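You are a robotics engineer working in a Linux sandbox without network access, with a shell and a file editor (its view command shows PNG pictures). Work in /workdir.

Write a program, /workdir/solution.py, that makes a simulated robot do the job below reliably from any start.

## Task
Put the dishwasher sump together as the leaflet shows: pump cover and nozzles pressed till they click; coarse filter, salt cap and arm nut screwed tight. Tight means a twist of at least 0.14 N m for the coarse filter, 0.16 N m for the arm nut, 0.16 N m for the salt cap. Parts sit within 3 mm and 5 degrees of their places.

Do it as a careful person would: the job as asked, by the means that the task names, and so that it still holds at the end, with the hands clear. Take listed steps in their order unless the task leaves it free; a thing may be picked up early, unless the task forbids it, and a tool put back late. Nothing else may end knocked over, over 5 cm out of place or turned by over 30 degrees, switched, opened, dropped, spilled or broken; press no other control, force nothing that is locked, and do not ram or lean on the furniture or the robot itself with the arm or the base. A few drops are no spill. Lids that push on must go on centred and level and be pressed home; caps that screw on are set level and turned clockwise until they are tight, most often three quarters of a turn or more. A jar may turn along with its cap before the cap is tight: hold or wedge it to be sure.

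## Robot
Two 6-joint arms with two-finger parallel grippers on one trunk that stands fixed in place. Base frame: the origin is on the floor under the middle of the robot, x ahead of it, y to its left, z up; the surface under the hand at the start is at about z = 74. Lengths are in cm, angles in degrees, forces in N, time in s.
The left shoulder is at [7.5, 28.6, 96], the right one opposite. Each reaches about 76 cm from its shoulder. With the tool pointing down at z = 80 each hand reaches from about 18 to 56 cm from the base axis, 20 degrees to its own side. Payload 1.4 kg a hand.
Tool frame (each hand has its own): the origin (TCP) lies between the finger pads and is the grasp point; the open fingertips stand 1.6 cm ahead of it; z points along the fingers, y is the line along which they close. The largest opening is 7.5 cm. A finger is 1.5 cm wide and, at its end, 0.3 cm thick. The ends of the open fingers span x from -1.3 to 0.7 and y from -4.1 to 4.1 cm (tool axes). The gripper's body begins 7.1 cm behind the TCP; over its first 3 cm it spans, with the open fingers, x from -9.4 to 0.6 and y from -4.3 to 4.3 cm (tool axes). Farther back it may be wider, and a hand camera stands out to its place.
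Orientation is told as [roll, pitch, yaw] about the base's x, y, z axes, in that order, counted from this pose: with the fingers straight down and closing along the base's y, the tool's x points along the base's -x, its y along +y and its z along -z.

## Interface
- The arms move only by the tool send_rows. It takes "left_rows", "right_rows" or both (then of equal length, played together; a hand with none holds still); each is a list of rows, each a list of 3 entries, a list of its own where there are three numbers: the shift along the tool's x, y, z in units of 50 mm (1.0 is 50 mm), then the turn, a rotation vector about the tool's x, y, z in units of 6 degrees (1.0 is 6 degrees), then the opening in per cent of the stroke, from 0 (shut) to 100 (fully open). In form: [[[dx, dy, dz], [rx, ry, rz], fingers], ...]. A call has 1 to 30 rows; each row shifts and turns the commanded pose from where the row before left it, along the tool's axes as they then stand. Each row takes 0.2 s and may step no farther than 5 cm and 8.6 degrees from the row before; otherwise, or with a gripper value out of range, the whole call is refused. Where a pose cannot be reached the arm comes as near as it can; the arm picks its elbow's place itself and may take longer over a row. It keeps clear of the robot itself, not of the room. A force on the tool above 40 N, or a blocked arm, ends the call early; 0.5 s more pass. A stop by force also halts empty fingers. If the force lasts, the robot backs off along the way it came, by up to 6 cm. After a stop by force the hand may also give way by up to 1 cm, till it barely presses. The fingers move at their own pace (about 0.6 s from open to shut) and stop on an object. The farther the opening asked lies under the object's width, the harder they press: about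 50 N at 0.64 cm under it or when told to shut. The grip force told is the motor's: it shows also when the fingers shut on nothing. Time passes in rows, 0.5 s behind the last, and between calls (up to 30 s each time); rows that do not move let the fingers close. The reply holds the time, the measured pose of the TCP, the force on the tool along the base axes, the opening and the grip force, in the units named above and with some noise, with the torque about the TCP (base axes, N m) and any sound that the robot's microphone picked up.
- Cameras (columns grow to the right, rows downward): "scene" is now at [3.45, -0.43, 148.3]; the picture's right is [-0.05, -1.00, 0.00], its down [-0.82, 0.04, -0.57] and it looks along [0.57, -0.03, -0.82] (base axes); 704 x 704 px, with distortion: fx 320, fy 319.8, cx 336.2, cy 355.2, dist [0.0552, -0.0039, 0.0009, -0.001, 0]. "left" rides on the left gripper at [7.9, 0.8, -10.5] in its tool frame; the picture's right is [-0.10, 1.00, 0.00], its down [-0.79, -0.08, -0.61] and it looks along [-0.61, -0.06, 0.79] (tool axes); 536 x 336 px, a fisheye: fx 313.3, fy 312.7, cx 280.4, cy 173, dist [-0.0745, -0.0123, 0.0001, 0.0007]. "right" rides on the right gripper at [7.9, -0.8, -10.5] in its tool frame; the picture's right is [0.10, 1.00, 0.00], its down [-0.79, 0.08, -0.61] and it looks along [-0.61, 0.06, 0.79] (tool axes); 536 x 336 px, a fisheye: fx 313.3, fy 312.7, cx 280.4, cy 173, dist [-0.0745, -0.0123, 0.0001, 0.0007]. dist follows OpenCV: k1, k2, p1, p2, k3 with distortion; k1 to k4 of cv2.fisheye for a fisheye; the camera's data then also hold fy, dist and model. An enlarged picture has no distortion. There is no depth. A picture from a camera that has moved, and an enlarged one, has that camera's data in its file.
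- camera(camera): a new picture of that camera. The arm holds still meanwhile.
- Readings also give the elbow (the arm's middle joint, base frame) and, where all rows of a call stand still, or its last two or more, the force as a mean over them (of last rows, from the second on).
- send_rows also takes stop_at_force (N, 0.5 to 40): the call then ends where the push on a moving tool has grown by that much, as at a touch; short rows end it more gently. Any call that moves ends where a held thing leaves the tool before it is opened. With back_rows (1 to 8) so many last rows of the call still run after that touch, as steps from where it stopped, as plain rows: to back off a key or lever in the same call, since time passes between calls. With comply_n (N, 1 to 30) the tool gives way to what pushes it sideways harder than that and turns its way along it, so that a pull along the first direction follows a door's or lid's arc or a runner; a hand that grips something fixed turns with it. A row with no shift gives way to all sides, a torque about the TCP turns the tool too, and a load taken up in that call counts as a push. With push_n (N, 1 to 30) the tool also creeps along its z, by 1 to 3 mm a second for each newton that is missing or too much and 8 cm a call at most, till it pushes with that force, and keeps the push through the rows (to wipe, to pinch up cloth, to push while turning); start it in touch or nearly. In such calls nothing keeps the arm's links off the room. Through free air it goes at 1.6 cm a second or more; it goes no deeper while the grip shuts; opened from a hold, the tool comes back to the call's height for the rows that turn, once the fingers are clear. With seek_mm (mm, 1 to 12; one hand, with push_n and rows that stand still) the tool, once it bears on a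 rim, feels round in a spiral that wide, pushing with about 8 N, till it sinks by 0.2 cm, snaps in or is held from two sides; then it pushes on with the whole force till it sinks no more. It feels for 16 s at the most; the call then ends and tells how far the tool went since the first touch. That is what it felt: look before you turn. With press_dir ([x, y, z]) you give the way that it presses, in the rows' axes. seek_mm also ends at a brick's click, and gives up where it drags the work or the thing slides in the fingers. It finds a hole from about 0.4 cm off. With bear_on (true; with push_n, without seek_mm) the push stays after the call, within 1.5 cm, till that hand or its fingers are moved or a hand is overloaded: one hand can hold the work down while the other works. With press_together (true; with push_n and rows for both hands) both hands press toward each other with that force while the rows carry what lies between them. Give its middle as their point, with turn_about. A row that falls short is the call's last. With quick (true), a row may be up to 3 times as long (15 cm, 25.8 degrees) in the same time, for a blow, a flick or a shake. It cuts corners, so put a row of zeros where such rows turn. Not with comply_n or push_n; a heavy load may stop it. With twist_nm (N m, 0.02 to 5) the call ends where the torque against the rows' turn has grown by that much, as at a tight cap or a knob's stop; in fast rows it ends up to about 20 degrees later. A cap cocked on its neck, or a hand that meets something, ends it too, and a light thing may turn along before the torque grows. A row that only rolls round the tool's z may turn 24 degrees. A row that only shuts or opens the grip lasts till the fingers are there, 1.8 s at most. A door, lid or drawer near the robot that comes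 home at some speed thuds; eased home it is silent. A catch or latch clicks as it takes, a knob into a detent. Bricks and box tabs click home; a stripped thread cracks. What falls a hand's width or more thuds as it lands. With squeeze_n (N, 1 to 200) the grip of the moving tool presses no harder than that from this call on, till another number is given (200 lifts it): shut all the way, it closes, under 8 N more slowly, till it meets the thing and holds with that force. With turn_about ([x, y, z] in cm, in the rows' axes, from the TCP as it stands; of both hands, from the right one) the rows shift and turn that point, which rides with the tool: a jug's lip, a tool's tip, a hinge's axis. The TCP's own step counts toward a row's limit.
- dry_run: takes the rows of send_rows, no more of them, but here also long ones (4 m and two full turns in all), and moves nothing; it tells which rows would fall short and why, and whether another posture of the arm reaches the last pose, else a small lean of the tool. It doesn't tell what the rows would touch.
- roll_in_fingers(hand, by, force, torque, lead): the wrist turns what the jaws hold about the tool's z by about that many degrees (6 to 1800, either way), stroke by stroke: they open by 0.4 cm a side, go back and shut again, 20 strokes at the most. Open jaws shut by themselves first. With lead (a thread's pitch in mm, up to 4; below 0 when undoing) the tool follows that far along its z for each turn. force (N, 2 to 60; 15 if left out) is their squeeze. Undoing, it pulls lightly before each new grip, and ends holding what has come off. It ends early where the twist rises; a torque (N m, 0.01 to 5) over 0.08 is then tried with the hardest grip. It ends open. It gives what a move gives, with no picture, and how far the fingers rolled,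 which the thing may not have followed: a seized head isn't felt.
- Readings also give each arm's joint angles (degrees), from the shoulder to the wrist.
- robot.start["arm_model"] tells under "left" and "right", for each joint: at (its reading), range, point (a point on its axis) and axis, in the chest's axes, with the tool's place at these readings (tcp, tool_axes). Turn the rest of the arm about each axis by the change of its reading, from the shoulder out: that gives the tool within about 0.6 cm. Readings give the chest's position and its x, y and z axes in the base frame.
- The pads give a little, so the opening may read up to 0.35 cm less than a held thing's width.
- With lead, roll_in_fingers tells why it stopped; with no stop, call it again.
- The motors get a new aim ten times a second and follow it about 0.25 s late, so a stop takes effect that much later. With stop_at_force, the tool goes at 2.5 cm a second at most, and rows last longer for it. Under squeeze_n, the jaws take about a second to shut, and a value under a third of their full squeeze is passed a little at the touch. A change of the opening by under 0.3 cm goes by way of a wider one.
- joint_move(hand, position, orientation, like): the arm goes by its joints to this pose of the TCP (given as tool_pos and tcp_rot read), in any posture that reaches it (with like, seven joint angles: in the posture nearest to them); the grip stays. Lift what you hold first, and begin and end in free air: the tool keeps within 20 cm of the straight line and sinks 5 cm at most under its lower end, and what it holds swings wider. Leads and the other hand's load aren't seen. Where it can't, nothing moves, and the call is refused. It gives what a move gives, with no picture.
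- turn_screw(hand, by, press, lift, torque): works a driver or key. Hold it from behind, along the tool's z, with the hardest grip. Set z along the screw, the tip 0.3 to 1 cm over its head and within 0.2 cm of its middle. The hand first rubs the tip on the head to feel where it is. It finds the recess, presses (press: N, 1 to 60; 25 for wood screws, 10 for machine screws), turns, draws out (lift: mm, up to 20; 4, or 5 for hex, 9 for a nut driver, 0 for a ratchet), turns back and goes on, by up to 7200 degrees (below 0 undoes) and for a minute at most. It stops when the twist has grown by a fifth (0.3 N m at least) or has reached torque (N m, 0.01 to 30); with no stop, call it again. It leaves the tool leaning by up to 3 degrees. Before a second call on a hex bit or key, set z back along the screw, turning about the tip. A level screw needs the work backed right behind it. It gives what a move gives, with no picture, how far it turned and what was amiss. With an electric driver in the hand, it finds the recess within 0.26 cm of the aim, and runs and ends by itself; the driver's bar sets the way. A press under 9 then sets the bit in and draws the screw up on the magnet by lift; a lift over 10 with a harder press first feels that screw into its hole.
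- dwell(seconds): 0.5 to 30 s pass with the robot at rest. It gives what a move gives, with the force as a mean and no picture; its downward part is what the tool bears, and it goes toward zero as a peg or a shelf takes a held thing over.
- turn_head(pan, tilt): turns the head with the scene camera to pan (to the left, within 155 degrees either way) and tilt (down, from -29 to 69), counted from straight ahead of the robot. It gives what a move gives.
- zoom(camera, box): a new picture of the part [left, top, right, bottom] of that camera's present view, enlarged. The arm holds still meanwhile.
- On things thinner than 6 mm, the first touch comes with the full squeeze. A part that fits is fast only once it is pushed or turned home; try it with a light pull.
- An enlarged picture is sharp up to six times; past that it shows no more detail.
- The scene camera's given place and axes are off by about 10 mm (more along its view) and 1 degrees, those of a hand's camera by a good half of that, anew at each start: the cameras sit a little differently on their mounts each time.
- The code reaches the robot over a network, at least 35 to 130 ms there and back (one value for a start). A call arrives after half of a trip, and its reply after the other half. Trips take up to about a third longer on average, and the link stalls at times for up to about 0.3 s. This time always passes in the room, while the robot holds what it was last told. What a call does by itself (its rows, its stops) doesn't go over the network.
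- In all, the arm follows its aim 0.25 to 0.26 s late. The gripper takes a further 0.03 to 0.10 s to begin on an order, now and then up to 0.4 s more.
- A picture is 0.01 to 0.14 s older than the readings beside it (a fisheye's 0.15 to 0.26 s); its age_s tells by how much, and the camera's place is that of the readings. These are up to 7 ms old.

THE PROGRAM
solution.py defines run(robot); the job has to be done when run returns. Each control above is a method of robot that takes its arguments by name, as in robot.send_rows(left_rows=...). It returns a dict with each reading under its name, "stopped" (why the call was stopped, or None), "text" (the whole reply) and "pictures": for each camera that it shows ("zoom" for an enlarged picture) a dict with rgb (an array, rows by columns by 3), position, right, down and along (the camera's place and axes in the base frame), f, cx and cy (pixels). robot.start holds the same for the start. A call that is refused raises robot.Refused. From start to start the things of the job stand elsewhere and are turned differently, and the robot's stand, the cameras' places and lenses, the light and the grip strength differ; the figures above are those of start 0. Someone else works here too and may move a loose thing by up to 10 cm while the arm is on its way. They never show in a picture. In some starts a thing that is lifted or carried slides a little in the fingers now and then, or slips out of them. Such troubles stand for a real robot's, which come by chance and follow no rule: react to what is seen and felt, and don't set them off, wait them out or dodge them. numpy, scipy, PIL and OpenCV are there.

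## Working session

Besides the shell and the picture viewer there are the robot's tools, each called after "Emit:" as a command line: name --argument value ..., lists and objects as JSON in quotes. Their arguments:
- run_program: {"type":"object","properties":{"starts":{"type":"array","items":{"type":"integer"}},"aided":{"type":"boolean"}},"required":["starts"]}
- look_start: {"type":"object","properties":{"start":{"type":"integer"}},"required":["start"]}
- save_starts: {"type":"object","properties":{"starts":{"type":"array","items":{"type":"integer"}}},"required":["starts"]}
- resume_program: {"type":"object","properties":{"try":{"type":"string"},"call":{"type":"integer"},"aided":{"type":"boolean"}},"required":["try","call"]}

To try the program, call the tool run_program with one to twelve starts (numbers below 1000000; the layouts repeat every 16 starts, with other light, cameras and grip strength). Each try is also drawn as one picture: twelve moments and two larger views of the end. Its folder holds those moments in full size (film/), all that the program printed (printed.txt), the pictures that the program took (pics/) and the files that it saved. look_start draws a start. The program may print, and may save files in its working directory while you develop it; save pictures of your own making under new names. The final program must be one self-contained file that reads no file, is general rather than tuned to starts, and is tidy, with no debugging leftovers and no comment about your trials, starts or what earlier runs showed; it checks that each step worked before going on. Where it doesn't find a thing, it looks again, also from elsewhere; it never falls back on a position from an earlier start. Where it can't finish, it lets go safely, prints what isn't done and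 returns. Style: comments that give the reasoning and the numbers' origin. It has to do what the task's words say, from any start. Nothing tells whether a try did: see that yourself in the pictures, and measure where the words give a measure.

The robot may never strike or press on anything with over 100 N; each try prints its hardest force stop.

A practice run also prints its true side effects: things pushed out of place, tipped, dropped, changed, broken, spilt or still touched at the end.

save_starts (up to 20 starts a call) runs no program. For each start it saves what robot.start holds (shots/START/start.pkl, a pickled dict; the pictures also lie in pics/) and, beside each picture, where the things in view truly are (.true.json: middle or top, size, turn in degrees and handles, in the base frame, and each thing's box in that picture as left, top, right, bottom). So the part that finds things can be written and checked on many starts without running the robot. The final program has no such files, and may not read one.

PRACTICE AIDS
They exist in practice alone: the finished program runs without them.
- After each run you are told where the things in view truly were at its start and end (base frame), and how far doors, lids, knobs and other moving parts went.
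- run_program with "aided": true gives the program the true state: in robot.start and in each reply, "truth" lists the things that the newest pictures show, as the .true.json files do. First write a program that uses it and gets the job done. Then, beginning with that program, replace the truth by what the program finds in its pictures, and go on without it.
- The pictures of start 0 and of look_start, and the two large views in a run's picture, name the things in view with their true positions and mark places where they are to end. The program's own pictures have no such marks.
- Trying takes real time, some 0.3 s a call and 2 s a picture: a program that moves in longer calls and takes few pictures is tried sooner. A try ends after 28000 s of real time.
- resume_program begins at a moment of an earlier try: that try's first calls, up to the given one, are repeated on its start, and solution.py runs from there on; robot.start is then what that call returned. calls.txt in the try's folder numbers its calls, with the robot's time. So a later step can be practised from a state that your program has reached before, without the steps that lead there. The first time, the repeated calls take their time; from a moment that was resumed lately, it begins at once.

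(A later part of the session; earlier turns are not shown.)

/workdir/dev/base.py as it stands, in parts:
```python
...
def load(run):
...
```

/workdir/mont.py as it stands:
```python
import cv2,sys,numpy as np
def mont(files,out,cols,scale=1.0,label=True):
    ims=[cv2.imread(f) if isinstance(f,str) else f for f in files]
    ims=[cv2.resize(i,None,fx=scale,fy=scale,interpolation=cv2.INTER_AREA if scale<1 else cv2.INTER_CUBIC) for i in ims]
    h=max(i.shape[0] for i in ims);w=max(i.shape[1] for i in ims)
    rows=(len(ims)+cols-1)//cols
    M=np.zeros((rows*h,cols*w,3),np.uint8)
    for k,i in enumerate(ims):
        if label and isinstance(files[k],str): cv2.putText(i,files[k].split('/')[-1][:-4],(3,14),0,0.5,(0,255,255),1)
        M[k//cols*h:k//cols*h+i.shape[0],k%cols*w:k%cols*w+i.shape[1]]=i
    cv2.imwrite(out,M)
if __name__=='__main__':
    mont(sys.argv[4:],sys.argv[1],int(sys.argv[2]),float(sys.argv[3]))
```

Emit:
run_program --starts '[18,20,21,22,23,25,27,28,29,42]'

```text
start 18: the program ran to its end; ended at 530 s after 329 calls; force stops 0; side effects: none; picture: runs/019_start18/film.png
truly, at the start (base frame, cm): pump impeller middle [43.2, -28.7, 76.3], turned -79.0 degrees; valve ball middle [46.2, -43.6, 76.0], turned 11.0 degrees; flat sieve middle [38.2, 21.5, 76.0], turned -74.0 degrees; fine filter middle [59.8, 13.2, 77.0], turned -102.0 degrees; thrust ring middle [44.2, -34.0, 75.7], turned -79.0 degrees; nozzle arm middle [62.8, -28.2, 75.0], turned -83.0 degrees; pump cover middle [65.8, 32.4, 75.5], turned -64.0 degrees; coarse filter middle [54.9, 24.0, 77.6], turned -107.0 degrees; arm nut middle [45.3, -39.1, 76.0], turned -79.0 degrees; yellow nozzle middle [38.7, -39.5, 75.6], turned -79.0 degrees; green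 nozzle middle [36.7, -29.7, 75.6], turned -79.0 degrees; green nozzle middle [39.7, -44.4, 75.6], turned -79.0 degrees; yellow nozzle middle [37.7, -34.6, 75.6], turned -79.0 degrees; salt cap middle [63.0, -54.1, 74.9], turned -65.0 degrees; sieve rest middle [37.9, 22.7, 74.7], turned -74.0 degrees; peg board middle [42.1, -36.2, 74.9], turned -79.0 degrees
truly, at the end (base frame, cm): pump impeller middle [51.2, 1.8, 76.2], turned -48.0 degrees; valve ball middle [45.4, 2.5, 76.5], turned 42.0 degrees; flat sieve middle [49.0, -4.0, 79.8], turned -91.0 degrees; fine filter middle [48.5, -4.4, 78.4], turned -113.0 degrees; thrust ring middle [44.2, -34.0, 75.7], turned -78.0 degrees; nozzle arm middle [62.8, -28.2, 75.0], turned -83.0 degrees; coarse filter middle [48.5, -4.5, 80.2], turned 172.0 degrees; arm nut middle [45.3, -39.1, 76.0], turned -78.0 degrees; yellow nozzle middle [38.7, -39.5, 75.6], turned -78.0 degrees; green nozzle middle [36.7, -29.7, 75.6], turned -78.0 degrees; green nozzle middle [39.7, -44.4, 75.6], turned -79.0 degrees; yellow nozzle middle [37.7, -34.6, 75.6], turned -78.0 degrees; salt cap middle [63.0, -54.1, 74.9], turned -65.0 degrees; marker ball middle [42.0, 55.0, 76.5], turned -90.0 degrees; peg board middle [42.1, -36.2, 74.9], turned -78.0 degrees; brass thumb nut middle [44.5, 49.5, 75.7], turned -90.0 degrees
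Setback: the fingers missed the coarse filter.
Setback: the fingers missed the coarse filter.
Setback: the fingers missed the coarse filter.
Setback: the fingers missed the coarse filter.
Setback: the fingers missed the coarse filter.
Setback: the right arm fell short: stopped in row 7 (right hand): the held thing left the tool; the commanded pose is now the measured one.
Not done: coarse filter, salt cap, thrust ring, nozzle arm, arm nut, green nozzle 1, green nozzle 2, yellow nozzle 1, yellow nozzle 2, laying the nozzle arm along the sump

start 20: the program ran to its end; ended at 509 s after 320 calls; force stops 0; side effects: none; picture: runs/019_start20/film.png
truly, at the start (base frame, cm): pump impeller middle [42.5, -31.7, 76.3], turned -90.0 degrees; valve ball middle [42.4, -46.9, 76.0], turned 0.0 degrees; flat sieve middle [37.3, 24.5, 76.0], turned -101.0 degrees; fine filter middle [61.3, 12.1, 77.0], turned -90.0 degrees; thrust ring middle [42.5, -37.1, 75.7], turned -90.0 degrees; nozzle arm middle [60.9, -32.0, 75.0], turned -118.0 degrees; pump cover middle [58.4, 25.0, 75.5], turned -103.0 degrees; coarse filter middle [50.7, 13.7, 77.6], turned -110.0 degrees; arm nut middle [42.4, -42.3, 76.0], turned -90.0 degrees; yellow nozzle middle [35.9, -41.3, 75.6], turned -90.0 degrees; green nozzle middle [36.0, -31.3, 75.6], turned -90.0 degrees; green nozzle middle [35.9, -46.3, 75.6], turned -90.0 degrees; yellow nozzle middle [36.0, -36.3, 75.6], turned -90.0 degrees; salt cap middle [67.2, -49.1, 74.9], turned -68.0 degrees; sieve rest middle [37.6, 25.7, 74.7], turned -101.0 degrees; peg board middle [39.9, -38.9, 74.9], turned -90.0 degrees
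truly, at the end (base frame, cm): pump impeller middle [51.2, 1.8, 76.2], turned -52.0 degrees; valve ball middle [45.4, 2.5, 76.5], turned 45.0 degrees; flat sieve middle [49.0, -4.0, 79.8], turned -90.0 degrees; fine filter middle [48.5, -4.4, 78.4], turned -111.0 degrees; thrust ring middle [42.4, -37.1, 75.7], turned -90.0 degrees; nozzle arm middle [60.9, -32.0, 75.0], turned -118.0 degrees; pump cover middle [51.2, 1.8, 77.3], turned -88.0 degrees; coarse filter middle [48.5, -4.5, 80.2], turned -179.0 degrees; arm nut middle [42.4, -42.3, 76.0], turned -90.0 degrees; yellow nozzle middle [35.9, -41.3, 75.6], turned -90.0 degrees; green nozzle middle [36.0, -31.3, 75.6], turned -90.0 degrees; green nozzle middle [35.9, -46.3, 75.6], turned -90.0 degrees; yellow nozzle middle [35.9, -36.3, 75.6], turned -90.0 degrees; salt cap middle [67.2, -49.1, 74.9], turned -68.0 degrees; peg board middle [39.9, -38.8, 74.9], turned -90.0 degrees; marker ball middle [42.0, 55.0, 76.5], turned -90.0 degrees
Setback: the fingers missed the coarse filter.
Setback: the fingers missed the coarse filter.
Setback: the fingers missed the coarse filter.
Setback: the right arm fell short: stopped in row 4 (right hand): the held thing left the tool; the commanded pose is now the measured one.
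Setback: the fingers missed the coarse filter.
Setback: the fingers missed the coarse filter.
Not done: coarse filter, salt cap, thrust ring, nozzle arm, arm nut, green nozzle 1, green nozzle 2, yellow nozzle 1, yellow nozzle 2, laying the nozzle arm along the sump

start 21: the program ran to its end; ended at 553 s after 355 calls; force stops 0; side effects: none; picture: runs/019_start21/film.png
truly, at the start (base frame, cm): pump impeller middle [42.2, -33.9, 76.3], turned -57.0 degrees; valve ball middle [50.5, -46.6, 76.0], turned 33.0 degrees; flat sieve middle [39.5, 25.2, 76.0], turned -58.0 degrees; fine filter middle [56.8, 11.6, 77.0], turned -102.0 degrees; thrust ring middle [45.2, -38.4, 75.7], turned -57.0 degrees; nozzle arm middle [59.9, -36.6, 75.0], turned -92.0 degrees; pump cover middle [74.9, 29.5, 75.5], turned -105.0 degrees; coarse filter middle [70.5, 15.8, 77.6], turned -114.0 degrees; arm nut middle [48.0, -42.8, 76.0], turned -57.0 degrees; yellow nozzle middle [42.0, -45.5, 75.6], turned -57.0 degrees; green nozzle middle [36.6, -37.1, 75.6], turned -57.0 degrees; green nozzle middle [44.8, -49.7, 75.6], turned -57.0 degrees; yellow nozzle middle [39.3, -41.3, 75.6], turned -57.0 degrees; salt cap middle [67.5, -49.0, 74.9], turned -124.0 degrees; sieve rest middle [38.8, 26.2, 74.7], turned -58.0 degrees; peg board middle [44.0, -41.3, 74.9], turned -57.0 degrees
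truly, at the end (base frame, cm): pump impeller middle [51.2, 1.8, 76.2], turned -19.0 degrees; valve ball middle [45.4, 2.5, 76.5], turned 81.0 degrees; flat sieve middle [49.0, -4.0, 79.8], turned -90.0 degrees; fine filter middle [48.5, -4.4, 78.4], turned -121.0 degrees; thrust ring middle [45.2, -38.4, 75.7], turned -57.0 degrees; nozzle arm middle [59.9, -36.6, 75.0], turned -92.0 degrees; coarse filter middle [48.5, -4.5, 80.2], turned 177.0 degrees; arm nut middle [48.0, -42.8, 76.0], turned -57.0 degrees; yellow nozzle middle [42.0, -45.5, 75.6], turned -57.0 degrees; green nozzle middle [36.6, -37.1, 75.6], turned -57.0 degrees; green nozzle middle [44.8, -49.7, 75.6], turned -57.0 degrees; yellow nozzle middle [39.3, -41.3, 75.6], turned -57.0 degrees; salt cap middle [67.5, -49.0, 74.9], turned -124.0 degrees; marker ball middle [42.0, 55.0, 76.5], turned -90.0 degrees; brass thumb nut middle [44.5, 49.5, 75.7], turned -90.0 degrees; peg board middle [44.0, -41.3, 74.9], turned -57.0 degrees
Setback: the fingers missed the coarse filter.
Setback: the fingers missed the coarse filter.
Setback: the fingers missed the coarse filter.
Setback: the fingers missed the coarse filter.
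Setback: the fingers missed the coarse filter.
Setback: the fingers missed the coarse filter.
Not done: coarse filter, salt cap, thrust ring, nozzle arm, arm nut, green nozzle 1, green nozzle 2, yellow nozzle 1, yellow nozzle 2, laying the nozzle arm along the sump

start 22: the program ran to its end; ended at 566 s after 359 calls; force stops 0; side effects: none; picture: runs/019_start22/film.png
truly, at the start (base frame, cm): pump impeller middle [40.8, -30.0, 76.3], turned -92.0 degrees; valve ball middle [40.2, -45.2, 76.0], turned -2.0 degrees; flat sieve middle [34.9, 10.5, 76.0], turned -107.0 degrees; fine filter middle [61.8, 12.8, 77.0], turned -58.0 degrees; thrust ring middle [40.6, -35.4, 75.7], turned -92.0 degrees; nozzle arm middle [56.3, -35.6, 75.0], turned -123.0 degrees; pump cover middle [59.2, 21.7, 75.5], turned -86.0 degrees; coarse filter middle [51.2, 19.1, 77.6], turned -51.0 degrees; arm nut middle [40.4, -40.6, 76.0], turned -92.0 degrees; yellow nozzle middle [33.9, -39.4, 75.6], turned -92.0 degrees; green nozzle middle [34.3, -29.4, 75.6], turned -92.0 degrees; green nozzle middle [33.7, -44.4, 75.6], turned -92.0 degrees; yellow nozzle middle [34.1, -34.4, 75.6], turned -92.0 degrees; salt cap middle [63.5, -54.0, 74.9], turned -82.0 degrees; sieve rest middle [35.2, 11.7, 74.7], turned -107.0 degrees; peg board middle [38.0, -37.1, 74.9], turned -92.0 degrees
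truly, at the end (base frame, cm): pump impeller middle [51.2, 1.8, 76.2], turned -53.0 degrees; valve ball middle [45.4, 2.5, 76.5], turned 20.0 degrees; flat sieve middle [49.0, -4.0, 79.8], turned -90.0 degrees; fine filter middle [48.6, -4.5, 78.4], turned -78.0 degrees; thrust ring middle [40.6, -35.4, 75.7], turned -92.0 degrees; nozzle arm middle [56.3, -35.6, 75.0], turned -123.0 degrees; pump cover middle [51.2, 1.8, 77.3], turned -90.0 degrees; coarse filter middle [48.5, -4.5, 80.1], turned 178.0 degrees; arm nut middle [40.4, -40.6, 76.0], turned -92.0 degrees; yellow nozzle middle [33.9, -39.4, 75.6], turned -92.0 degrees; green nozzle middle [34.3, -29.4, 75.6], turned -92.0 degrees; green nozzle middle [33.7, -44.4, 75.6], turned -92.0 degrees; yellow nozzle middle [34.1, -34.4, 75.6], turned -92.0 degrees; salt cap middle [63.5, -54.0, 74.9], turned -82.0 degrees; peg board middle [38.0, -37.1, 74.9], turned -92.0 degrees; marker ball middle [42.0, 55.0, 76.5], turned -90.0 degrees
Setback: the sump is not seen past the fingers.
Setback: the fingers missed the coarse filter.
Setback: the fingers missed the coarse filter.
Setback: the fingers missed the coarse filter.
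Setback: the fingers missed the coarse filter.
Setback: the fingers missed the coarse filter.
Setback: the fingers missed the coarse filter.
Not done: coarse filter, salt cap, thrust ring, nozzle arm, arm nut, green nozzle 1, green nozzle 2, yellow nozzle 1, yellow nozzle 2, laying the nozzle arm along the sump

start 23: the program ran to its end; ended at 523 s after 323 calls; force stops 0; side effects: none; picture: runs/019_start23/film.png
truly, at the start (base frame, cm): pump impeller middle [44.4, -32.5, 76.3], turned -101.0 degrees; valve ball middle [41.5, -47.5, 76.0], turned -11.0 degrees; flat sieve middle [41.9, 24.2, 76.0], turned -98.0 degrees; fine filter middle [64.7, 9.9, 77.0], turned -61.0 degrees; thrust ring middle [43.4, -37.8, 75.7], turned -101.0 degrees; nozzle arm middle [62.3, -32.5, 75.0], turned -98.0 degrees; pump cover middle [59.8, 31.8, 75.5], turned -108.0 degrees; coarse filter middle [56.4, 23.1, 77.6], turned -126.0 degrees; arm nut middle [42.4, -42.9, 76.0], turned -101.0 degrees; yellow nozzle middle [36.2, -40.8, 75.6], turned -101.0 degrees; green nozzle middle [38.1, -31.0, 75.6], turned -101.0 degrees; green nozzle middle [35.2, -45.7, 75.6], turned -101.0 degrees; yellow nozzle middle [37.1, -35.9, 75.6], turned -101.0 degrees; salt cap middle [65.0, -50.3, 74.9], turned -100.0 degrees; peg board middle [40.6, -39.1, 74.9], turned -101.0 degrees; sieve rest middle [42.0, 25.5, 74.7], turned -98.0 degrees
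truly, at the end (base frame, cm): pump impeller middle [51.2, 1.8, 76.2], turned -74.0 degrees; valve ball middle [45.4, 2.5, 76.5], turned 38.0 degrees; flat sieve middle [49.0, -4.0, 79.8], turned -90.0 degrees; fine filter middle [48.5, -4.4, 78.4], turned -73.0 degrees; thrust ring middle [43.4, -37.8, 75.7], turned -101.0 degrees; nozzle arm middle [62.3, -32.5, 75.0], turned -98.0 degrees; coarse filter middle [48.5, -4.5, 80.2], turned 176.0 degrees; arm nut middle [42.4, -42.9, 76.0], turned -101.0 degrees; yellow nozzle middle [36.2, -40.8, 75.6], turned -101.0 degrees; green nozzle middle [38.1, -31.0, 75.6], turned -101.0 degrees; green nozzle middle [35.2, -45.7, 75.6], turned -101.0 degrees; yellow nozzle middle [37.1, -35.9, 75.6], turned -101.0 degrees; salt cap middle [65.0, -50.3, 74.9], turned -100.0 degrees; peg board middle [40.6, -39.1, 74.9], turned -101.0 degrees; marker ball middle [42.0, 55.0, 76.5], turned -90.0 degrees; brass thumb nut middle [44.5, 49.5, 75.7], turned -90.0 degrees
Setback: the fingers missed the coarse filter.
Setback: the fingers missed the coarse filter.
Setback: the fingers missed the coarse filter.
Setback: the fingers missed the coarse filter.
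Setback: the fingers missed the coarse filter.
Setback: the fingers missed the coarse filter.
Not done: coarse filter, salt cap, thrust ring, nozzle arm, arm nut, green nozzle 1, green nozzle 2, yellow nozzle 1, yellow nozzle 2, laying the nozzle arm along the sump

start 25: the program ran to its end; ended at 511 s after 314 calls; force stops 0; side effects: none; picture: runs/019_start25/film.png
truly, at the start (base frame, cm): pump impeller middle [43.4, -33.8, 76.3], turned -108.0 degrees; valve ball middle [38.7, -48.3, 76.0], turned -18.0 degrees; flat sieve middle [39.1, 24.9, 76.0], turned -97.0 degrees; fine filter middle [63.0, 12.4, 77.0], turned -118.0 degrees; thrust ring middle [41.7, -39.0, 75.7], turned -108.0 degrees; nozzle arm middle [61.6, -36.0, 75.0], turned -82.0 degrees; pump cover middle [68.2, 34.1, 75.5], turned -80.0 degrees; coarse filter middle [58.5, 22.8, 77.6], turned -81.0 degrees; arm nut middle [40.1, -43.9, 76.0], turned -108.0 degrees; yellow nozzle middle [34.2, -41.1, 75.6], turned -108.0 degrees; green nozzle middle [37.3, -31.6, 75.6], turned -108.0 degrees; green nozzle middle [32.7, -45.8, 75.6], turned -108.0 degrees; yellow nozzle middle [35.7, -36.3, 75.6], turned -108.0 degrees; salt cap middle [68.6, -50.9, 74.9], turned -79.0 degrees; sieve rest middle [39.3, 26.1, 74.7], turned -97.0 degrees; peg board middle [38.8, -39.9, 74.9], turned -108.0 degrees
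truly, at the end (base frame, cm): pump impeller middle [51.2, 1.8, 76.2], turned -60.0 degrees; valve ball middle [45.4, 2.5, 76.5], turned 20.0 degrees; flat sieve middle [49.1, -3.9, 79.8], turned -91.0 degrees; fine filter middle [48.6, -4.5, 78.4], turned -148.0 degrees; thrust ring middle [41.7, -39.0, 75.7], turned -108.0 degrees; nozzle arm middle [61.6, -36.0, 75.0], turned -82.0 degrees; pump cover middle [51.2, 1.8, 77.3], turned -90.0 degrees; coarse filter middle [48.5, -4.5, 80.2], turned 176.0 degrees; arm nut middle [40.1, -43.9, 76.0], turned -108.0 degrees; yellow nozzle middle [34.2, -41.1, 75.6], turned -108.0 degrees; green nozzle middle [37.3, -31.6, 75.6], turned -108.0 degrees; green nozzle middle [32.7, -45.8, 75.6], turned -108.0 degrees; yellow nozzle middle [35.7, -36.3, 75.6], turned -108.0 degrees; salt cap middle [68.6, -50.9, 74.9], turned -79.0 degrees; peg board middle [38.8, -39.9, 74.9], turned -108.0 degrees; marker ball middle [42.0, 55.0, 76.5], turned -90.0 degrees
Setback: the fingers missed the coarse filter.
Setback: the fingers missed the coarse filter.
Setback: the fingers missed the coarse filter.
Setback: the fingers missed the coarse filter.
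Setback: the fingers missed the coarse filter.
Setback: the fingers missed the coarse filter.
Not done: coarse filter, salt cap, thrust ring, nozzle arm, arm nut, green nozzle 1, green nozzle 2, yellow nozzle 1, yellow nozzle 2, laying the nozzle arm along the sump

start 27: the program ran to its end; ended at 542 s after 343 calls; force stops 0; side effects: none; picture: runs/019_start27/film.png
truly, at the start (base frame, cm): pump impeller middle [35.2, -29.8, 76.3], turned -53.0 degrees; valve ball middle [44.4, -42.0, 76.0], turned 37.0 degrees; flat sieve middle [42.5, 22.0, 76.0], turned -120.0 degrees; fine filter middle [62.1, 9.1, 77.0], turned -93.0 degrees; thrust ring middle [38.5, -34.1, 75.7], turned -53.0 degrees; nozzle arm middle [62.2, -35.5, 75.0], turned -103.0 degrees; pump cover middle [60.6, 28.2, 75.5], turned -62.0 degrees; coarse filter middle [69.1, 23.8, 77.6], turned -105.0 degrees; arm nut middle [41.6, -38.3, 76.0], turned -53.0 degrees; yellow nozzle middle [35.9, -41.5, 75.6], turned -53.0 degrees; green nozzle middle [29.9, -33.5, 75.6], turned -53.0 degrees; green nozzle middle [38.9, -45.5, 75.6], turned -53.0 degrees; yellow nozzle middle [32.9, -37.5, 75.6], turned -53.0 degrees; salt cap middle [51.8, -53.7, 74.9], turned -94.0 degrees; sieve rest middle [43.1, 23.1, 74.7], turned -120.0 degrees; peg board middle [37.6, -37.1, 74.9], turned -53.0 degrees
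truly, at the end (base frame, cm): pump impeller middle [51.2, 1.8, 76.2], turned 28.0 degrees; valve ball middle [45.4, 2.5, 76.5], turned 85.0 degrees; flat sieve middle [49.0, -4.0, 79.8], turned -90.0 degrees; fine filter middle [48.5, -4.6, 78.4], turned -120.0 degrees; thrust ring middle [38.5, -34.2, 75.7], turned -53.0 degrees; nozzle arm middle [62.2, -35.5, 75.0], turned -103.0 degrees; pump cover middle [51.2, 1.8, 77.3], turned -90.0 degrees; coarse filter middle [48.5, -4.5, 80.2], turned 178.0 degrees; arm nut middle [41.6, -38.3, 76.0], turned -53.0 degrees; yellow nozzle middle [35.9, -41.5, 75.6], turned -53.0 degrees; green nozzle middle [29.8, -33.5, 75.6], turned -53.0 degrees; green nozzle middle [38.9, -45.5, 75.6], turned -53.0 degrees; yellow nozzle middle [32.9, -37.5, 75.6], turned -53.0 degrees; salt cap middle [51.8, -53.7, 74.9], turned -94.0 degrees; peg board middle [37.5, -37.1, 74.9], turned -53.0 degrees; marker ball middle [42.0, 55.0, 76.5], turned -90.0 degrees
Setback: the fingers missed the coarse filter.
Setback: the fingers missed the coarse filter.
Setback: the fingers missed the coarse filter.
Setback: the fingers missed the coarse filter.
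Setback: the fingers missed the coarse filter.
Setback: the fingers missed the coarse filter.
Not done: coarse filter, salt cap, thrust ring, nozzle arm, arm nut, green nozzle 1, green nozzle 2, yellow nozzle 1, yellow nozzle 2, laying the nozzle arm along the sump

start 28: the program ran to its end; ended at 598 s after 364 calls; force stops 0; side effects: none; picture: runs/019_start28/film.png
truly, at the start (base frame, cm): pump impeller middle [51.4, -31.0, 76.3], turned -113.0 degrees; valve ball middle [45.4, -44.9, 76.0], turned -23.0 degrees; flat sieve middle [40.2, 26.2, 76.0], turned -62.0 degrees; fine filter middle [59.7, 14.9, 77.0], turned -58.0 degrees; thrust ring middle [49.2, -35.9, 75.7], turned -113.0 degrees; nozzle arm middle [59.5, -37.0, 75.0], turned -90.0 degrees; pump cover middle [66.0, 28.6, 75.5], turned -64.0 degrees; coarse filter middle [72.8, 12.5, 77.6], turned -80.0 degrees; arm nut middle [47.2, -40.7, 76.0], turned -113.0 degrees; yellow nozzle middle [41.6, -37.3, 75.6], turned -113.0 degrees; green nozzle middle [45.5, -28.1, 75.6], turned -113.0 degrees; green nozzle middle [39.6, -41.9, 75.6], turned -113.0 degrees; yellow nozzle middle [43.5, -32.7, 75.6], turned -113.0 degrees; salt cap middle [69.2, -53.2, 74.9], turned -91.0 degrees; sieve rest middle [39.6, 27.3, 74.7], turned -62.0 degrees; peg board middle [46.2, -36.6, 74.9], turned -113.0 degrees
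truly, at the end (base frame, cm): pump impeller middle [51.2, 1.8, 76.2], turned -74.0 degrees; valve ball middle [45.4, 2.5, 76.5], turned 11.0 degrees; flat sieve middle [49.1, -4.0, 79.8], turned -91.0 degrees; fine filter middle [48.6, -4.5, 78.4], turned -77.0 degrees; thrust ring middle [49.2, -35.9, 75.7], turned -113.0 degrees; nozzle arm middle [59.5, -37.0, 75.0], turned -90.0 degrees; coarse filter middle [48.5, -4.5, 80.1], turned 0.0 degrees; arm nut middle [47.2, -40.7, 76.0], turned -113.0 degrees; yellow nozzle middle [41.6, -37.3, 75.6], turned -113.0 degrees; green nozzle middle [45.5, -28.1, 75.6], turned -113.0 degrees; green nozzle middle [39.6, -41.9, 75.6], turned -113.0 degrees; yellow nozzle middle [43.5, -32.7, 75.6], turned -113.0 degrees; salt cap middle [69.2, -53.2, 74.9], turned -91.0 degrees; marker ball middle [42.0, 55.0, 76.5], turned -90.0 degrees; brass thumb nut middle [44.5, 49.5, 75.7], turned -90.0 degrees; marker ball middle [42.0, 60.0, 76.5], turned -90.0 degrees
Setback: the fingers missed the coarse filter.
Setback: the fingers missed the coarse filter.
Setback: the fingers missed the coarse filter.
Setback: the fingers missed the coarse filter.
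Setback: the fingers missed the coarse filter.
Setback: the fingers missed the coarse filter.
Not done: coarse filter, salt cap, thrust ring, nozzle arm, arm nut, green nozzle 1, green nozzle 2, yellow nozzle 1, yellow nozzle 2, laying the nozzle arm along the sump

start 29: the program ran to its end; ended at 523 s after 329 calls; force stops 0; side effects: none; picture: runs/019_start29/film.png
truly, at the start (base frame, cm): pump impeller middle [48.0, -29.8, 76.3], turned -108.0 degrees; valve ball middle [43.4, -44.3, 76.0], turned -18.0 degrees; flat sieve middle [38.3, 18.9, 76.0], turned -81.0 degrees; fine filter middle [64.2, 10.0, 77.0], turned -61.0 degrees; thrust ring middle [46.3, -34.9, 75.7], turned -108.0 degrees; nozzle arm middle [62.7, -28.0, 75.0], turned -120.0 degrees; pump cover middle [56.1, 27.6, 75.5], turned -109.0 degrees; coarse filter middle [52.0, 15.1, 77.6], turned -89.0 degrees; arm nut middle [44.8, -39.9, 76.0], turned -108.0 degrees; yellow nozzle middle [38.8, -37.1, 75.6], turned -108.0 degrees; green nozzle middle [41.9, -27.5, 75.6], turned -108.0 degrees; green nozzle middle [37.3, -41.8, 75.6], turned -108.0 degrees; yellow nozzle middle [40.3, -32.3, 75.6], turned -108.0 degrees; salt cap middle [64.1, -45.4, 74.9], turned -69.0 degrees; sieve rest middle [38.2, 20.2, 74.7], turned -81.0 degrees; brass thumb nut middle [44.5, 49.5, 75.7], turned -90.0 degrees
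truly, at the end (base frame, cm): pump impeller middle [51.2, 1.8, 76.2], turned -69.0 degrees; valve ball middle [45.4, 2.5, 76.5], turned 25.0 degrees; flat sieve middle [49.1, -4.0, 79.8], turned -90.0 degrees; fine filter middle [48.6, -4.5, 78.4], turned -71.0 degrees; thrust ring middle [46.3, -34.9, 75.7], turned -108.0 degrees; nozzle arm middle [62.7, -28.0, 75.0], turned -120.0 degrees; pump cover middle [51.2, 1.8, 77.3], turned -92.0 degrees; coarse filter middle [48.5, -4.5, 80.2], turned 176.0 degrees; arm nut middle [44.7, -39.9, 76.0], turned -108.0 degrees; yellow nozzle middle [38.8, -37.1, 75.6], turned -108.0 degrees; green nozzle middle [41.8, -27.5, 75.6], turned -108.0 degrees; green nozzle middle [37.3, -41.8, 75.6], turned -108.0 degrees; yellow nozzle middle [40.3, -32.3, 75.6], turned -108.0 degrees; salt cap middle [64.1, -45.4, 74.9], turned -69.0 degrees; marker ball middle [42.0, 55.0, 76.5], turned -90.0 degrees; brass thumb nut middle [44.5, 49.5, 75.7], turned -90.0 degrees
Setback: the fingers missed the coarse filter.
Setback: the fingers missed the coarse filter.
Setback: the fingers missed the coarse filter.
Setback: the fingers missed the coarse filter.
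Setback: the fingers missed the coarse filter.
Setback: the fingers missed the coarse filter.
Not done: coarse filter, salt cap, thrust ring, nozzle arm, arm nut, green nozzle 1, green nozzle 2, yellow nozzle 1, yellow nozzle 2, laying the nozzle arm along the sump

start 42: the program ran to its end; ended at 557 s after 359 calls; force stops 0; side effects: none; picture: runs/019_start42/film.png
truly, at the start (base frame, cm): pump impeller middle [41.2, -30.1, 76.3], turned -82.0 degrees; valve ball middle [43.3, -45.1, 76.0], turned 8.0 degrees; flat sieve middle [38.2, 23.4, 76.0], turned -59.0 degrees; fine filter middle [64.0, 10.0, 77.0], turned -84.0 degrees; thrust ring middle [41.9, -35.4, 75.7], turned -82.0 degrees; nozzle arm middle [57.4, -34.9, 75.0], turned -91.0 degrees; pump cover middle [62.3, 31.1, 75.5], turned -85.0 degrees; coarse filter middle [65.1, 17.9, 77.6], turned -104.0 degrees; arm nut middle [42.7, -40.6, 76.0], turned -82.0 degrees; yellow nozzle middle [36.1, -40.6, 75.6], turned -82.0 degrees; green nozzle middle [34.7, -30.7, 75.6], turned -82.0 degrees; green nozzle middle [36.8, -45.5, 75.6], turned -82.0 degrees; yellow nozzle middle [35.4, -35.6, 75.6], turned -82.0 degrees; salt cap middle [72.6, -47.6, 74.9], turned -106.0 degrees; peg board middle [39.7, -37.5, 74.9], turned -82.0 degrees; sieve rest middle [37.5, 24.5, 74.7], turned -59.0 degrees
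truly, at the end (base frame, cm): pump impeller middle [51.2, 1.8, 76.2], turned -41.0 degrees; valve ball middle [45.4, 2.5, 76.5], turned 42.0 degrees; flat sieve middle [49.1, -4.0, 79.8], turned -90.0 degrees; fine filter middle [48.6, -4.5, 78.4], turned -105.0 degrees; thrust ring middle [41.9, -35.4, 75.7], turned -82.0 degrees; nozzle arm middle [57.4, -34.9, 75.0], turned -91.0 degrees; pump cover middle [51.2, 1.8, 77.3], turned -88.0 degrees; coarse filter middle [48.5, -4.5, 79.9], turned -100.0 degrees; arm nut middle [42.7, -40.5, 76.0], turned -82.0 degrees; yellow nozzle middle [36.1, -40.6, 75.6], turned -82.0 degrees; green nozzle middle [34.7, -30.7, 75.6], turned -82.0 degrees; green nozzle middle [36.8, -45.5, 75.6], turned -82.0 degrees; yellow nozzle middle [35.4, -35.6, 75.6], turned -82.0 degrees; salt cap middle [72.6, -47.6, 74.9], turned -106.0 degrees; peg board middle [39.7, -37.5, 74.9], turned -82.0 degrees; marker ball middle [42.0, 55.0, 76.5], turned -90.0 degrees
Setback: the fingers missed the coarse filter.
Setback: the fingers missed the coarse filter.
Setback: the fingers missed the coarse filter.
Setback: the fingers missed the coarse filter.
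Setback: the fingers missed the coarse filter.
Setback: the fingers missed the coarse filter.
Not done: coarse filter, salt cap, thrust ring, nozzle arm, arm nut, green nozzle 1, green nozzle 2, yellow nozzle 1, yellow nozzle 2, laying the nozzle arm along the sump
```

```bash
cd /workdir; diff -r tmp/src_018 src | grep -v '^---' | grep -n -i -E 'regrip|grips|quarter|RIB' | head -30; tail -5 runs/019_start18/calls.txt | cut -c1-300; ls runs/019_start18/pics | tail -3
```

```text
22:<     grips: tuple = ()
23:>     grips: list = ()
47:<               (0.43, 0.14, 0.09), (2.3, 1.93), np.pi, (Grip(3.6, 2.1, RIB_ENDS), Grip(5.8, 0.5))),
57:>               [Grip(3.6, 2.15, RIB_ENDS), Grip(5.8, 0.5, seats=False)], [Clamp(5.8, 1.1), Clamp(3.6, 2.6, "x")]),
63:<               (Grip(4.8, 5.15), Grip(3.95, 6.3, RIB_ENDS), Grip(0.75, 6.3, RIB_SIDES))),
71:>               [Grip(3.95, 6.35, RIB_ENDS), Grip(0.75, 6.35, RIB_SIDES), Grip(4.8, 5.15, seats=False)],
112:<     for arm, grip in itertools.product(arms, grips or (thing.grips if seat is None else thing.grips[:1])):
113:>     for arm, grip in itertools.product(arms, grips or [grip for grip in thing.grips if grip.seats or seat is None]):
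119:>     grip, count, options = thing.grips[0], round(STROKE / YAW_STEP) + 1, []
167:<             grip, yaw = thing.grips[1 if quarters % 2 else 2], quarters * np.pi / 2
168:<             arm.opening = thing.grips[1].width + 3 * PLAY
170:>             grip, yaw = thing.grips[0 if quarters % 2 else 1], quarters * np.pi / 2
175:<         pitch, start = stroke_for(arm, thing, thing.grips[1 if thing.period else 0], self.models(thing))
325 520.9 s send_rows
326 522.8 s send_rows
327 525.0 s send_rows
328 525.8 s joint_move
329 529.6 s send_rows
356_zoom.png
358_zoom.json
358_zoom.png
```

```bash
cd /workdir; ls runs/019_start18/pics/*.png | sort -V | tail -24 | tr '\n' ' '; echo; grep CK runs/018_start19/notes.txt; sed -n '/PICK coarse/,/SEATED coarse/p' runs/018_start19/notes.txt | grep -E 'PICK|regrip|stroke|shut|SCREW|start'
```

```text
runs/019_start18/pics/235_zoom.png runs/019_start18/pics/236_zoom.png runs/019_start18/pics/243_zoom.png runs/019_start18/pics/244_zoom.png runs/019_start18/pics/259_zoom.png runs/019_start18/pics/260_zoom.png runs/019_start18/pics/277_zoom.png runs/019_start18/pics/279_zoom.png runs/019_start18/pics/288_zoom.png runs/019_start18/pics/289_zoom.png runs/019_start18/pics/297_zoom.png runs/019_start18/pics/299_zoom.png runs/019_start18/pics/307_zoom.png runs/019_start18/pics/308_zoom.png runs/019_start18/pics/316_zoom.png runs/019_start18/pics/318_zoom.png runs/019_start18/pics/328_zoom.png runs/019_start18/pics/329_zoom.png runs/019_start18/pics/337_zoom.png runs/019_start18/pics/339_zoom.png runs/019_start18/pics/348_zoom.png runs/019_start18/pics/349_zoom.png runs/019_start18/pics/356_zoom.png runs/019_start18/pics/358_zoom.png 
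CK 8 valve ball t=34 cpu=9 sim=0
PICK valve ball right 5.333 18.0 [ 38.71 -45.98  75.1 ]
CK 43 pump impeller t=219 cpu=43 sim=0
PICK pump impeller right 3.246 30.0 [ 37.06 -30.83  75.3 ]
CK 75 pump cover t=305 cpu=51 sim=0
PICK pump cover left 8.926 51.0 [71.07 21.35 74.  ]
PICK pump cover left 1.817 24.0 [52.31 30.88 74.05]
CK 125 flat sieve t=466 cpu=66 sim=0
PICK flat sieve left 2.806 24.0 [35.72 19.62 75.43]
CK 162 fine filter t=574 cpu=81 sim=0
PICK fine filter left 2.466 27.0 [58.93 15.19 74.  ]
PICK fine filter right 1.824 21.0 [29.32 -6.99 74.08]
CK 226 coarse filter t=792 cpu=104 sim=0
PICK coarse filter left 2.661 27.0 [54.67 23.23 74.  ]
  BLOCKED 1.05 (0, 0, 0)
  BLOCKED 1.05 (0, 0, 0)
  BLOCKED 1.05 (-0.2, 0, 0)
  BLOCKED 1.05 (0.2, 0, 0)
  BLOCKED 1.05 (0, 0.2, 0)
  BLOCKED 1.05 (0, -0.2, 0)
PICK coarse filter right 2.129 21.0 [31.72 -4.61 74.12]
CK 445 salt cap t=1401 cpu=143 sim=0
PICK salt cap right 8.067 48.0 [ 65.4  -51.83  74.  ]
PICK salt cap right 2.163 15.0 [ 49.23 -34.05  73.97]
CK 537 thrust ring t=1572 cpu=161 sim=0
PICK thrust ring right 4.135 21.0 [ 37.62 -36.19  75.3 ]
CK 574 nozzle arm t=1630 cpu=172 sim=0
PICK nozzle arm right 4.387 36.0 [ 63.51 -34.74  74.  ]
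CK 616 arm nut t=1701 cpu=185 sim=0
PICK arm nut right 2.146 24.0 [ 38.19 -41.37  75.3 ]
CK 797  t=1953 cpu=199 sim=0
CK 819 green nozzle 1 t=1982 cpu=203 sim=0
PICK green nozzle 1 right 4.088 21.0 [ 32.2  -46.22  74.6 ]
  BLOCKED 0.7 (0, 0, 0)
CK 868  t=2068 cpu=215 sim=0
CK 886 green nozzle 2 t=2092 cpu=220 sim=0
PICK green nozzle 2 right 7.035 24.0 [ 30.57 -31.29  74.6 ]
  BLOCKED 0.7 (0, 0, 0)
  BLOCKED 0.7 (0, 0, 0)
CK 949  t=2217 cpu=241 sim=0
CK 986 yellow nozzle 1 t=2273 cpu=250 sim=0
PICK yellow nozzle 1 right 4.392 15.0 [ 31.13 -36.28  74.6 ]
CK 1021  t=2331 cpu=261 sim=0
CK 1024 yellow nozzle 2 t=2335 cpu=262 sim=0
PICK yellow nozzle 2 right 6.193 27.0 [ 31.67 -41.26  74.6 ]
CK 1058 laying the nozzle arm along the sump t=2388 cpu=271 sim=0
CK 1061 end t=2392 cpu=272 sim=0
PICK coarse filter left 2.661 27.0 [54.67 23.23 74.  ]
  shut 4.68 4.8
   start [  0.03  -0.21   0.68  -0.28  -0.02 -19.65] 0.06
   start [  0.08  -0.13   0.64  -0.25  -0.14 -39.59] 0.06
   start [  0.04  -0.17   0.61   0.18  -0.2  -59.37] 0.04
   start [ -0.11   0.05   0.76   0.08   0.12 -19.45] 0.04
   start [ -0.1    0.03   0.82  -0.06   0.02 -39.33] 0.08
   start [ -0.1    0.05   0.68   0.15   0.25 -59.24] 0.03
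   start [  0.01  -0.12   0.79  -0.14   0.08 -19.28] 0.08
   start [  0.08  -0.07   0.79  -0.37  -0.36 -39.23] 0.09
   start [  0.06  -0.01   0.72   0.01  -0.22 -59.29] 0.08
   start [ -0.11  -0.1    0.74  -0.29   0.29 -19.46] 0.06
   start [ -0.07  -0.1    0.82  -0.25  -0.07 -39.25] 0.06
   start [ -0.14  -0.14   0.74  -0.18   0.01 -59.25] 0.07
   start [  0.07  -0.22   0.9   -0.34   0.   -19.88] 0.03
   start [  0.06  -0.23   0.94  -0.1   -0.36 -39.58] 0.07
   start [ -0.06  -0.14   0.8   -0.05  -0.06 -60.26] 0.06
   start [ -0.05   0.08   0.91   0.14   0.47 -19.32] 0.05
   start [ -0.04   0.06   1.01   0.13   0.22 -39.05] 0.09
   start [ -0.09   0.09   0.89   0.39   0.   -59.2 ] 0.06
PICK coarse filter right 2.129 21.0 [31.72 -4.61 74.12]
  shut 4.63 4.8
   start [  0.08  -0.09   0.55   0.12   0.04 -19.83] 0.12
   start [ -0.07   0.01   0.51  -0.05  -0.   -38.76] 0.15
   start [ -0.14  -0.06   0.54  -0.23   0.05 -57.91] 0.24
SCREW 22.0 80.0
  regrip 0 [ 0.04  0.01 -0.01  0.19  0.13  0.29] 0.7 76.507
  stroke 53.135 0.08 [-7.4 -6.2 -0.2] 0.7 [([48.5, -4.5, 80.2], [76.5, 83.8], 0, 159.0)]
  regrip 0 [ 0.02 -0.05  0.01  0.11 -0.    0.08] 3.95 76.485
  stroke 89.731 0.09 [-8.3 -6.2 -0.4] 3.9 [([48.5, -4.5, 80.1], [76.4, 83.7], 0, 70.0)]
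  regrip 0 [ 0.08  0.03 -0.14  0.16  0.16  0.21] 0.7 76.448
  stroke 90.771 0.05 [-3.3 -1.9  1.1] 0.7 [([48.5, -4.5, 80.0], [76.3, 83.6], 0, -21.0)]
  regrip 0 [ 0.   -0.02 -0.04  0.19 -0.12  0.16] 3.95 76.41
  stroke 89.603 0.11 [-7.9 -5.6  1.1] 3.9 [([48.5, -4.5, 79.9], [76.2, 83.5], 0, -111.0)]
  regrip 0 [ 0.05 -0.07 -0.12  0.31 -0.    0.38] 0.7 76.373
  stroke 90.54 0.09 [-3.8 -1.5 -0.5] 0.7 [([48.5, -4.5, 79.8], [76.1, 83.4], 0, 160.0)]
  regrip 0 [ 0.05  0.02  0.06 -0.17 -0.21  0.07] 3.9 76.335
  stroke 89.141 0.2 [ 3.7  1.3 -0.6] 3.87 [([48.5, -4.5, 79.7], [76.0, 83.3], 0, 70.0)]
  regrip 1 [0.09 0.1  0.02 0.33 0.21 0.18] 0.7 75.974
  stroke 8.708 -0.03 [-2.9 -1.3 -1.2] 0.7 [([48.5, -4.5, 79.7], [76.0, 83.3], 0, 62.0)]
  regrip 0 [-0.1   0.08  0.26  0.05 -0.23  0.03] 0.7 75.97
  stroke 0.147 0.05 [ 0.6 -0.5 -0.4] 0.7 [([48.5, -4.5, 79.7], [76.0, 83.3], 0, 62.0)]
```

```bash
cd /workdir && diff tmp/src_018/70_arm.py src/70_arm.py; diff tmp/src_018/95_job.py src/95_job.py; python mont.py tmp/m.png 4 0.7 $(ls runs/019_start18/pics/*.png | sort -V | tail -20 | head -12)
```

```text
113,114c113,114
<         self.force = np.array(reply.get(self.side + "_mean force") or reply[self.side + "_ft_force"])
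<         self.twist = reply[self.side + "_ft_torque"][2]
---
>         self.force = np.array(reply.get(self.side + "_mean force") or reply[self.side + "_ft_force"])    #dev
>         self.twist = reply[self.side + "_ft_torque"][2]    #dev
148c148
<         nudge = self.error.nudge(frame(leaning(self.bearing(somewhere), 30 * DEG), somewhere))
---
>         nudge = self.error.nudge(poses if poses.ndim == 2 else frame(leaning(self.bearing(somewhere), 0.5), somewhere))
222,225c222,227
<     def shut(self):
<         """Softly: a pad that meets a fixed part first would jolt the arm with the whole squeeze."""
<         self.opening = 0.0
<         self.play([self.aim], squeeze_n=22)
---
>     def shut(self, pose):
>         """Softly: a pad that meets a fixed part first would jolt the arm with the whole squeeze.
> 
>         Even so the joints' friction is shaken loose, and the arm goes right to its aim."""
>         self.opening, self.lag = 0.0, np.zeros(6)
>         self.move(pose, rest=1, squeeze_n=22)
10,11c10,11
< # Where to aim, time after time, when a part comes down on a rim. The chamfers catch about 0.2 cm.
< ASIDE = [(0, 0, 0), (0, 0, 0), (-0.2, 0, 0), (0.2, 0, 0), (0, 0.2, 0), (0, -0.2, 0)]
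---
> # Where to aim, time after time, when a part comes down on a rim. The chamfers catch about 0.15 cm.
> ASIDE = 0.15 * np.array([(0, 0, 0), (0, 0, 0), (1, 0, 0), (-1, 0, 0), (0, 1, 0), (0, -1, 0), (0, 0, 0)])
122,123c122,123
<             grip, yaw = thing.grips[1 if quarters % 2 else 2], quarters * np.pi / 2
<             arm.opening = thing.grips[1].width + 3 * PLAY
---
>             arm.opening = grip.width + 3 * PLAY
>             grip, yaw = thing.grips[0 if quarters % 2 else 1], quarters * np.pi / 2
137c137
<         arm.shut()
---
>         arm.shut(goal)
148c148
<         pitch, start = stroke_for(arm, thing, thing.grips[1 if thing.period else 0], self.models(thing))
---
>         pitch, start = stroke_for(arm, thing, self.models(thing))
```

View /workdir/tmp/m.png

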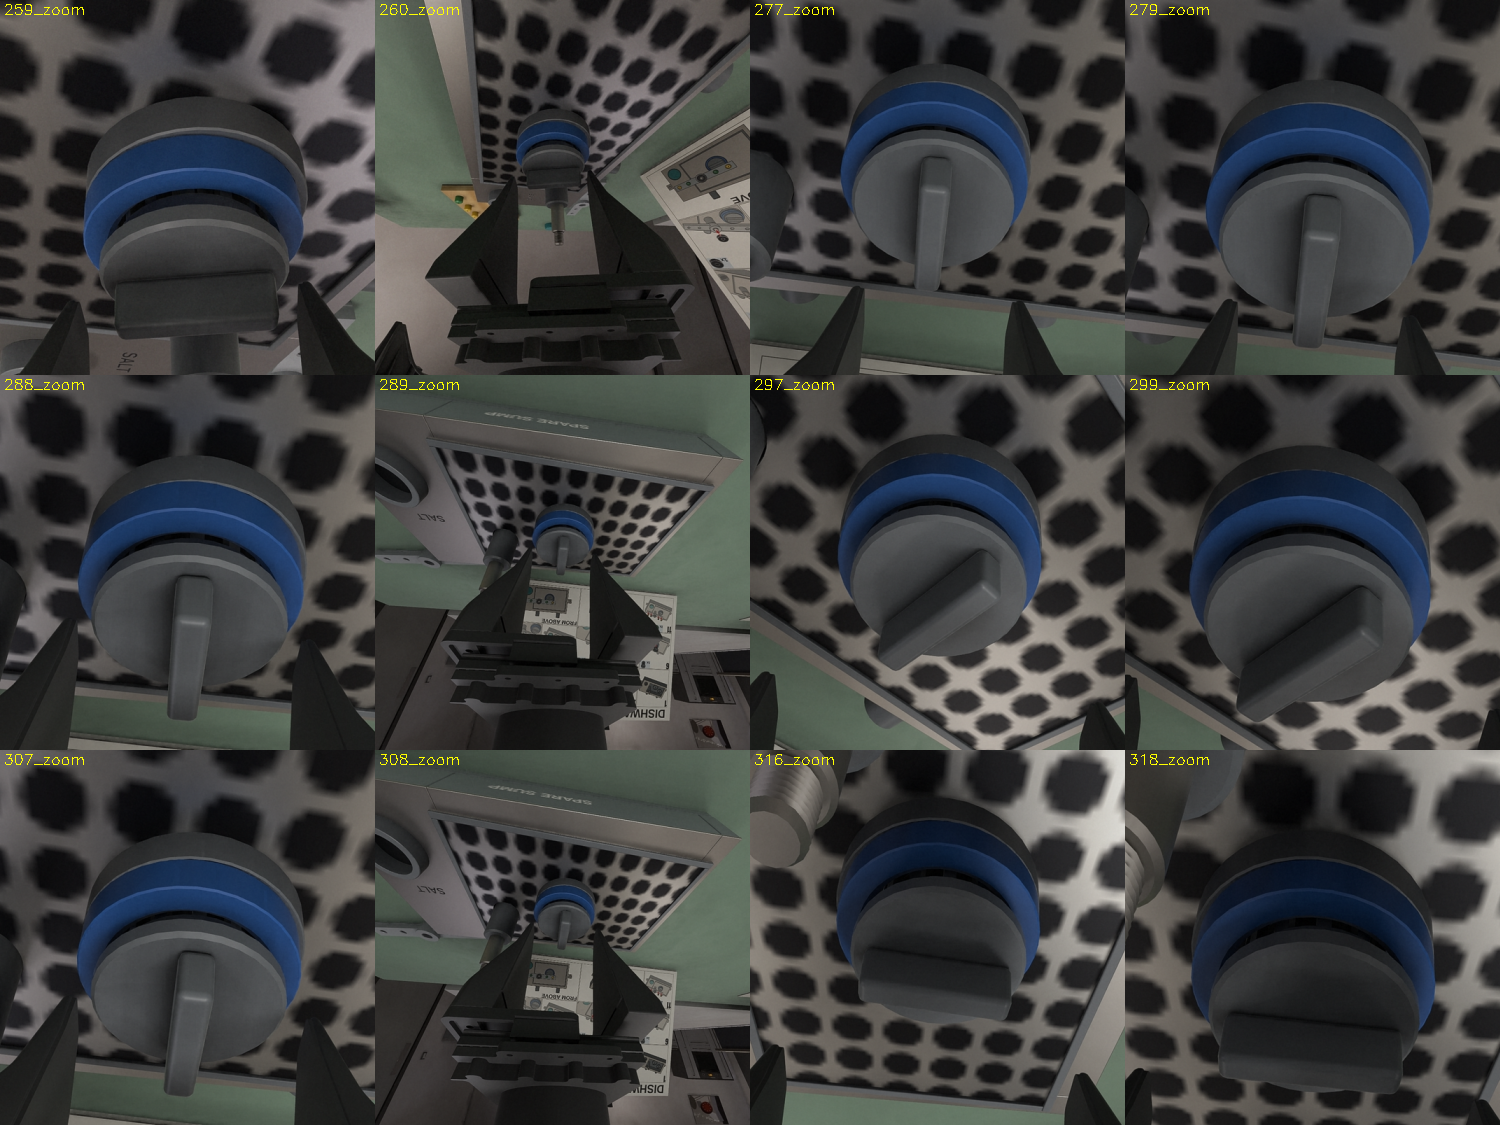

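```bash
cd /workdir/dev && python - <<'EOF'
from base import *
L=load('/workdir/runs/018_start19')
for a,b in zip(L,L[1:]):
    k=b[2]
    if k.get('squeeze_n')==22 and b[0]<460:
        h=[x for x in k if x.endswith('_rows')][0][:-5]
        print(b[0],len(k[h+'_rows']),a[3].get(h+'_gripper_width'),b[3][h+'_gripper_width'],round(b[3]['time_s']-a[3].get('time_s',0),1))
EOF
sed -n 236,252p /workdir/runs/019_start18/calls.txt
```

```text
21 1 2.81 1.66 1.4
53 1 2.42 1.3 1.3
89 1 6.81 5.69 1.4
107 1 4.55 3.51 1.4
135 1 6.89 5.8 1.4
174 1 6.68 5.54 1.4
199 1 6.68 5.59 1.8
237 1 5.8 4.68 1.4
354 1 5.75 4.63 1.4
387 1 5.49 0.7 3.2
394 1 5.41 3.95 1.6
401 1 5.41 0.7 3.1
408 1 5.51 3.95 1.6
415 1 5.41 0.7 3.0
422 1 5.51 3.9 1.6
432 1 5.49 0.7 3.4
439 1 5.41 0.7 3.0
458 1 5.9 4.76 1.4
236 373.3 s send_rows
237 374.3 s send_rows
238 375.3 s send_rows
239 380.9 s send_rows
240 386.2 s send_rows
241 386.4 s zoom
242 388.9 s send_rows
243 389.0 s zoom
244 391.2 s send_rows
245 392.6 s send_rows
246 393.6 s send_rows
247 394.5 s send_rows
248 395.3 s send_rows
249 396.3 s send_rows
250 397.4 s send_rows
251 397.5 s zoom
252 397.6 s zoom
```

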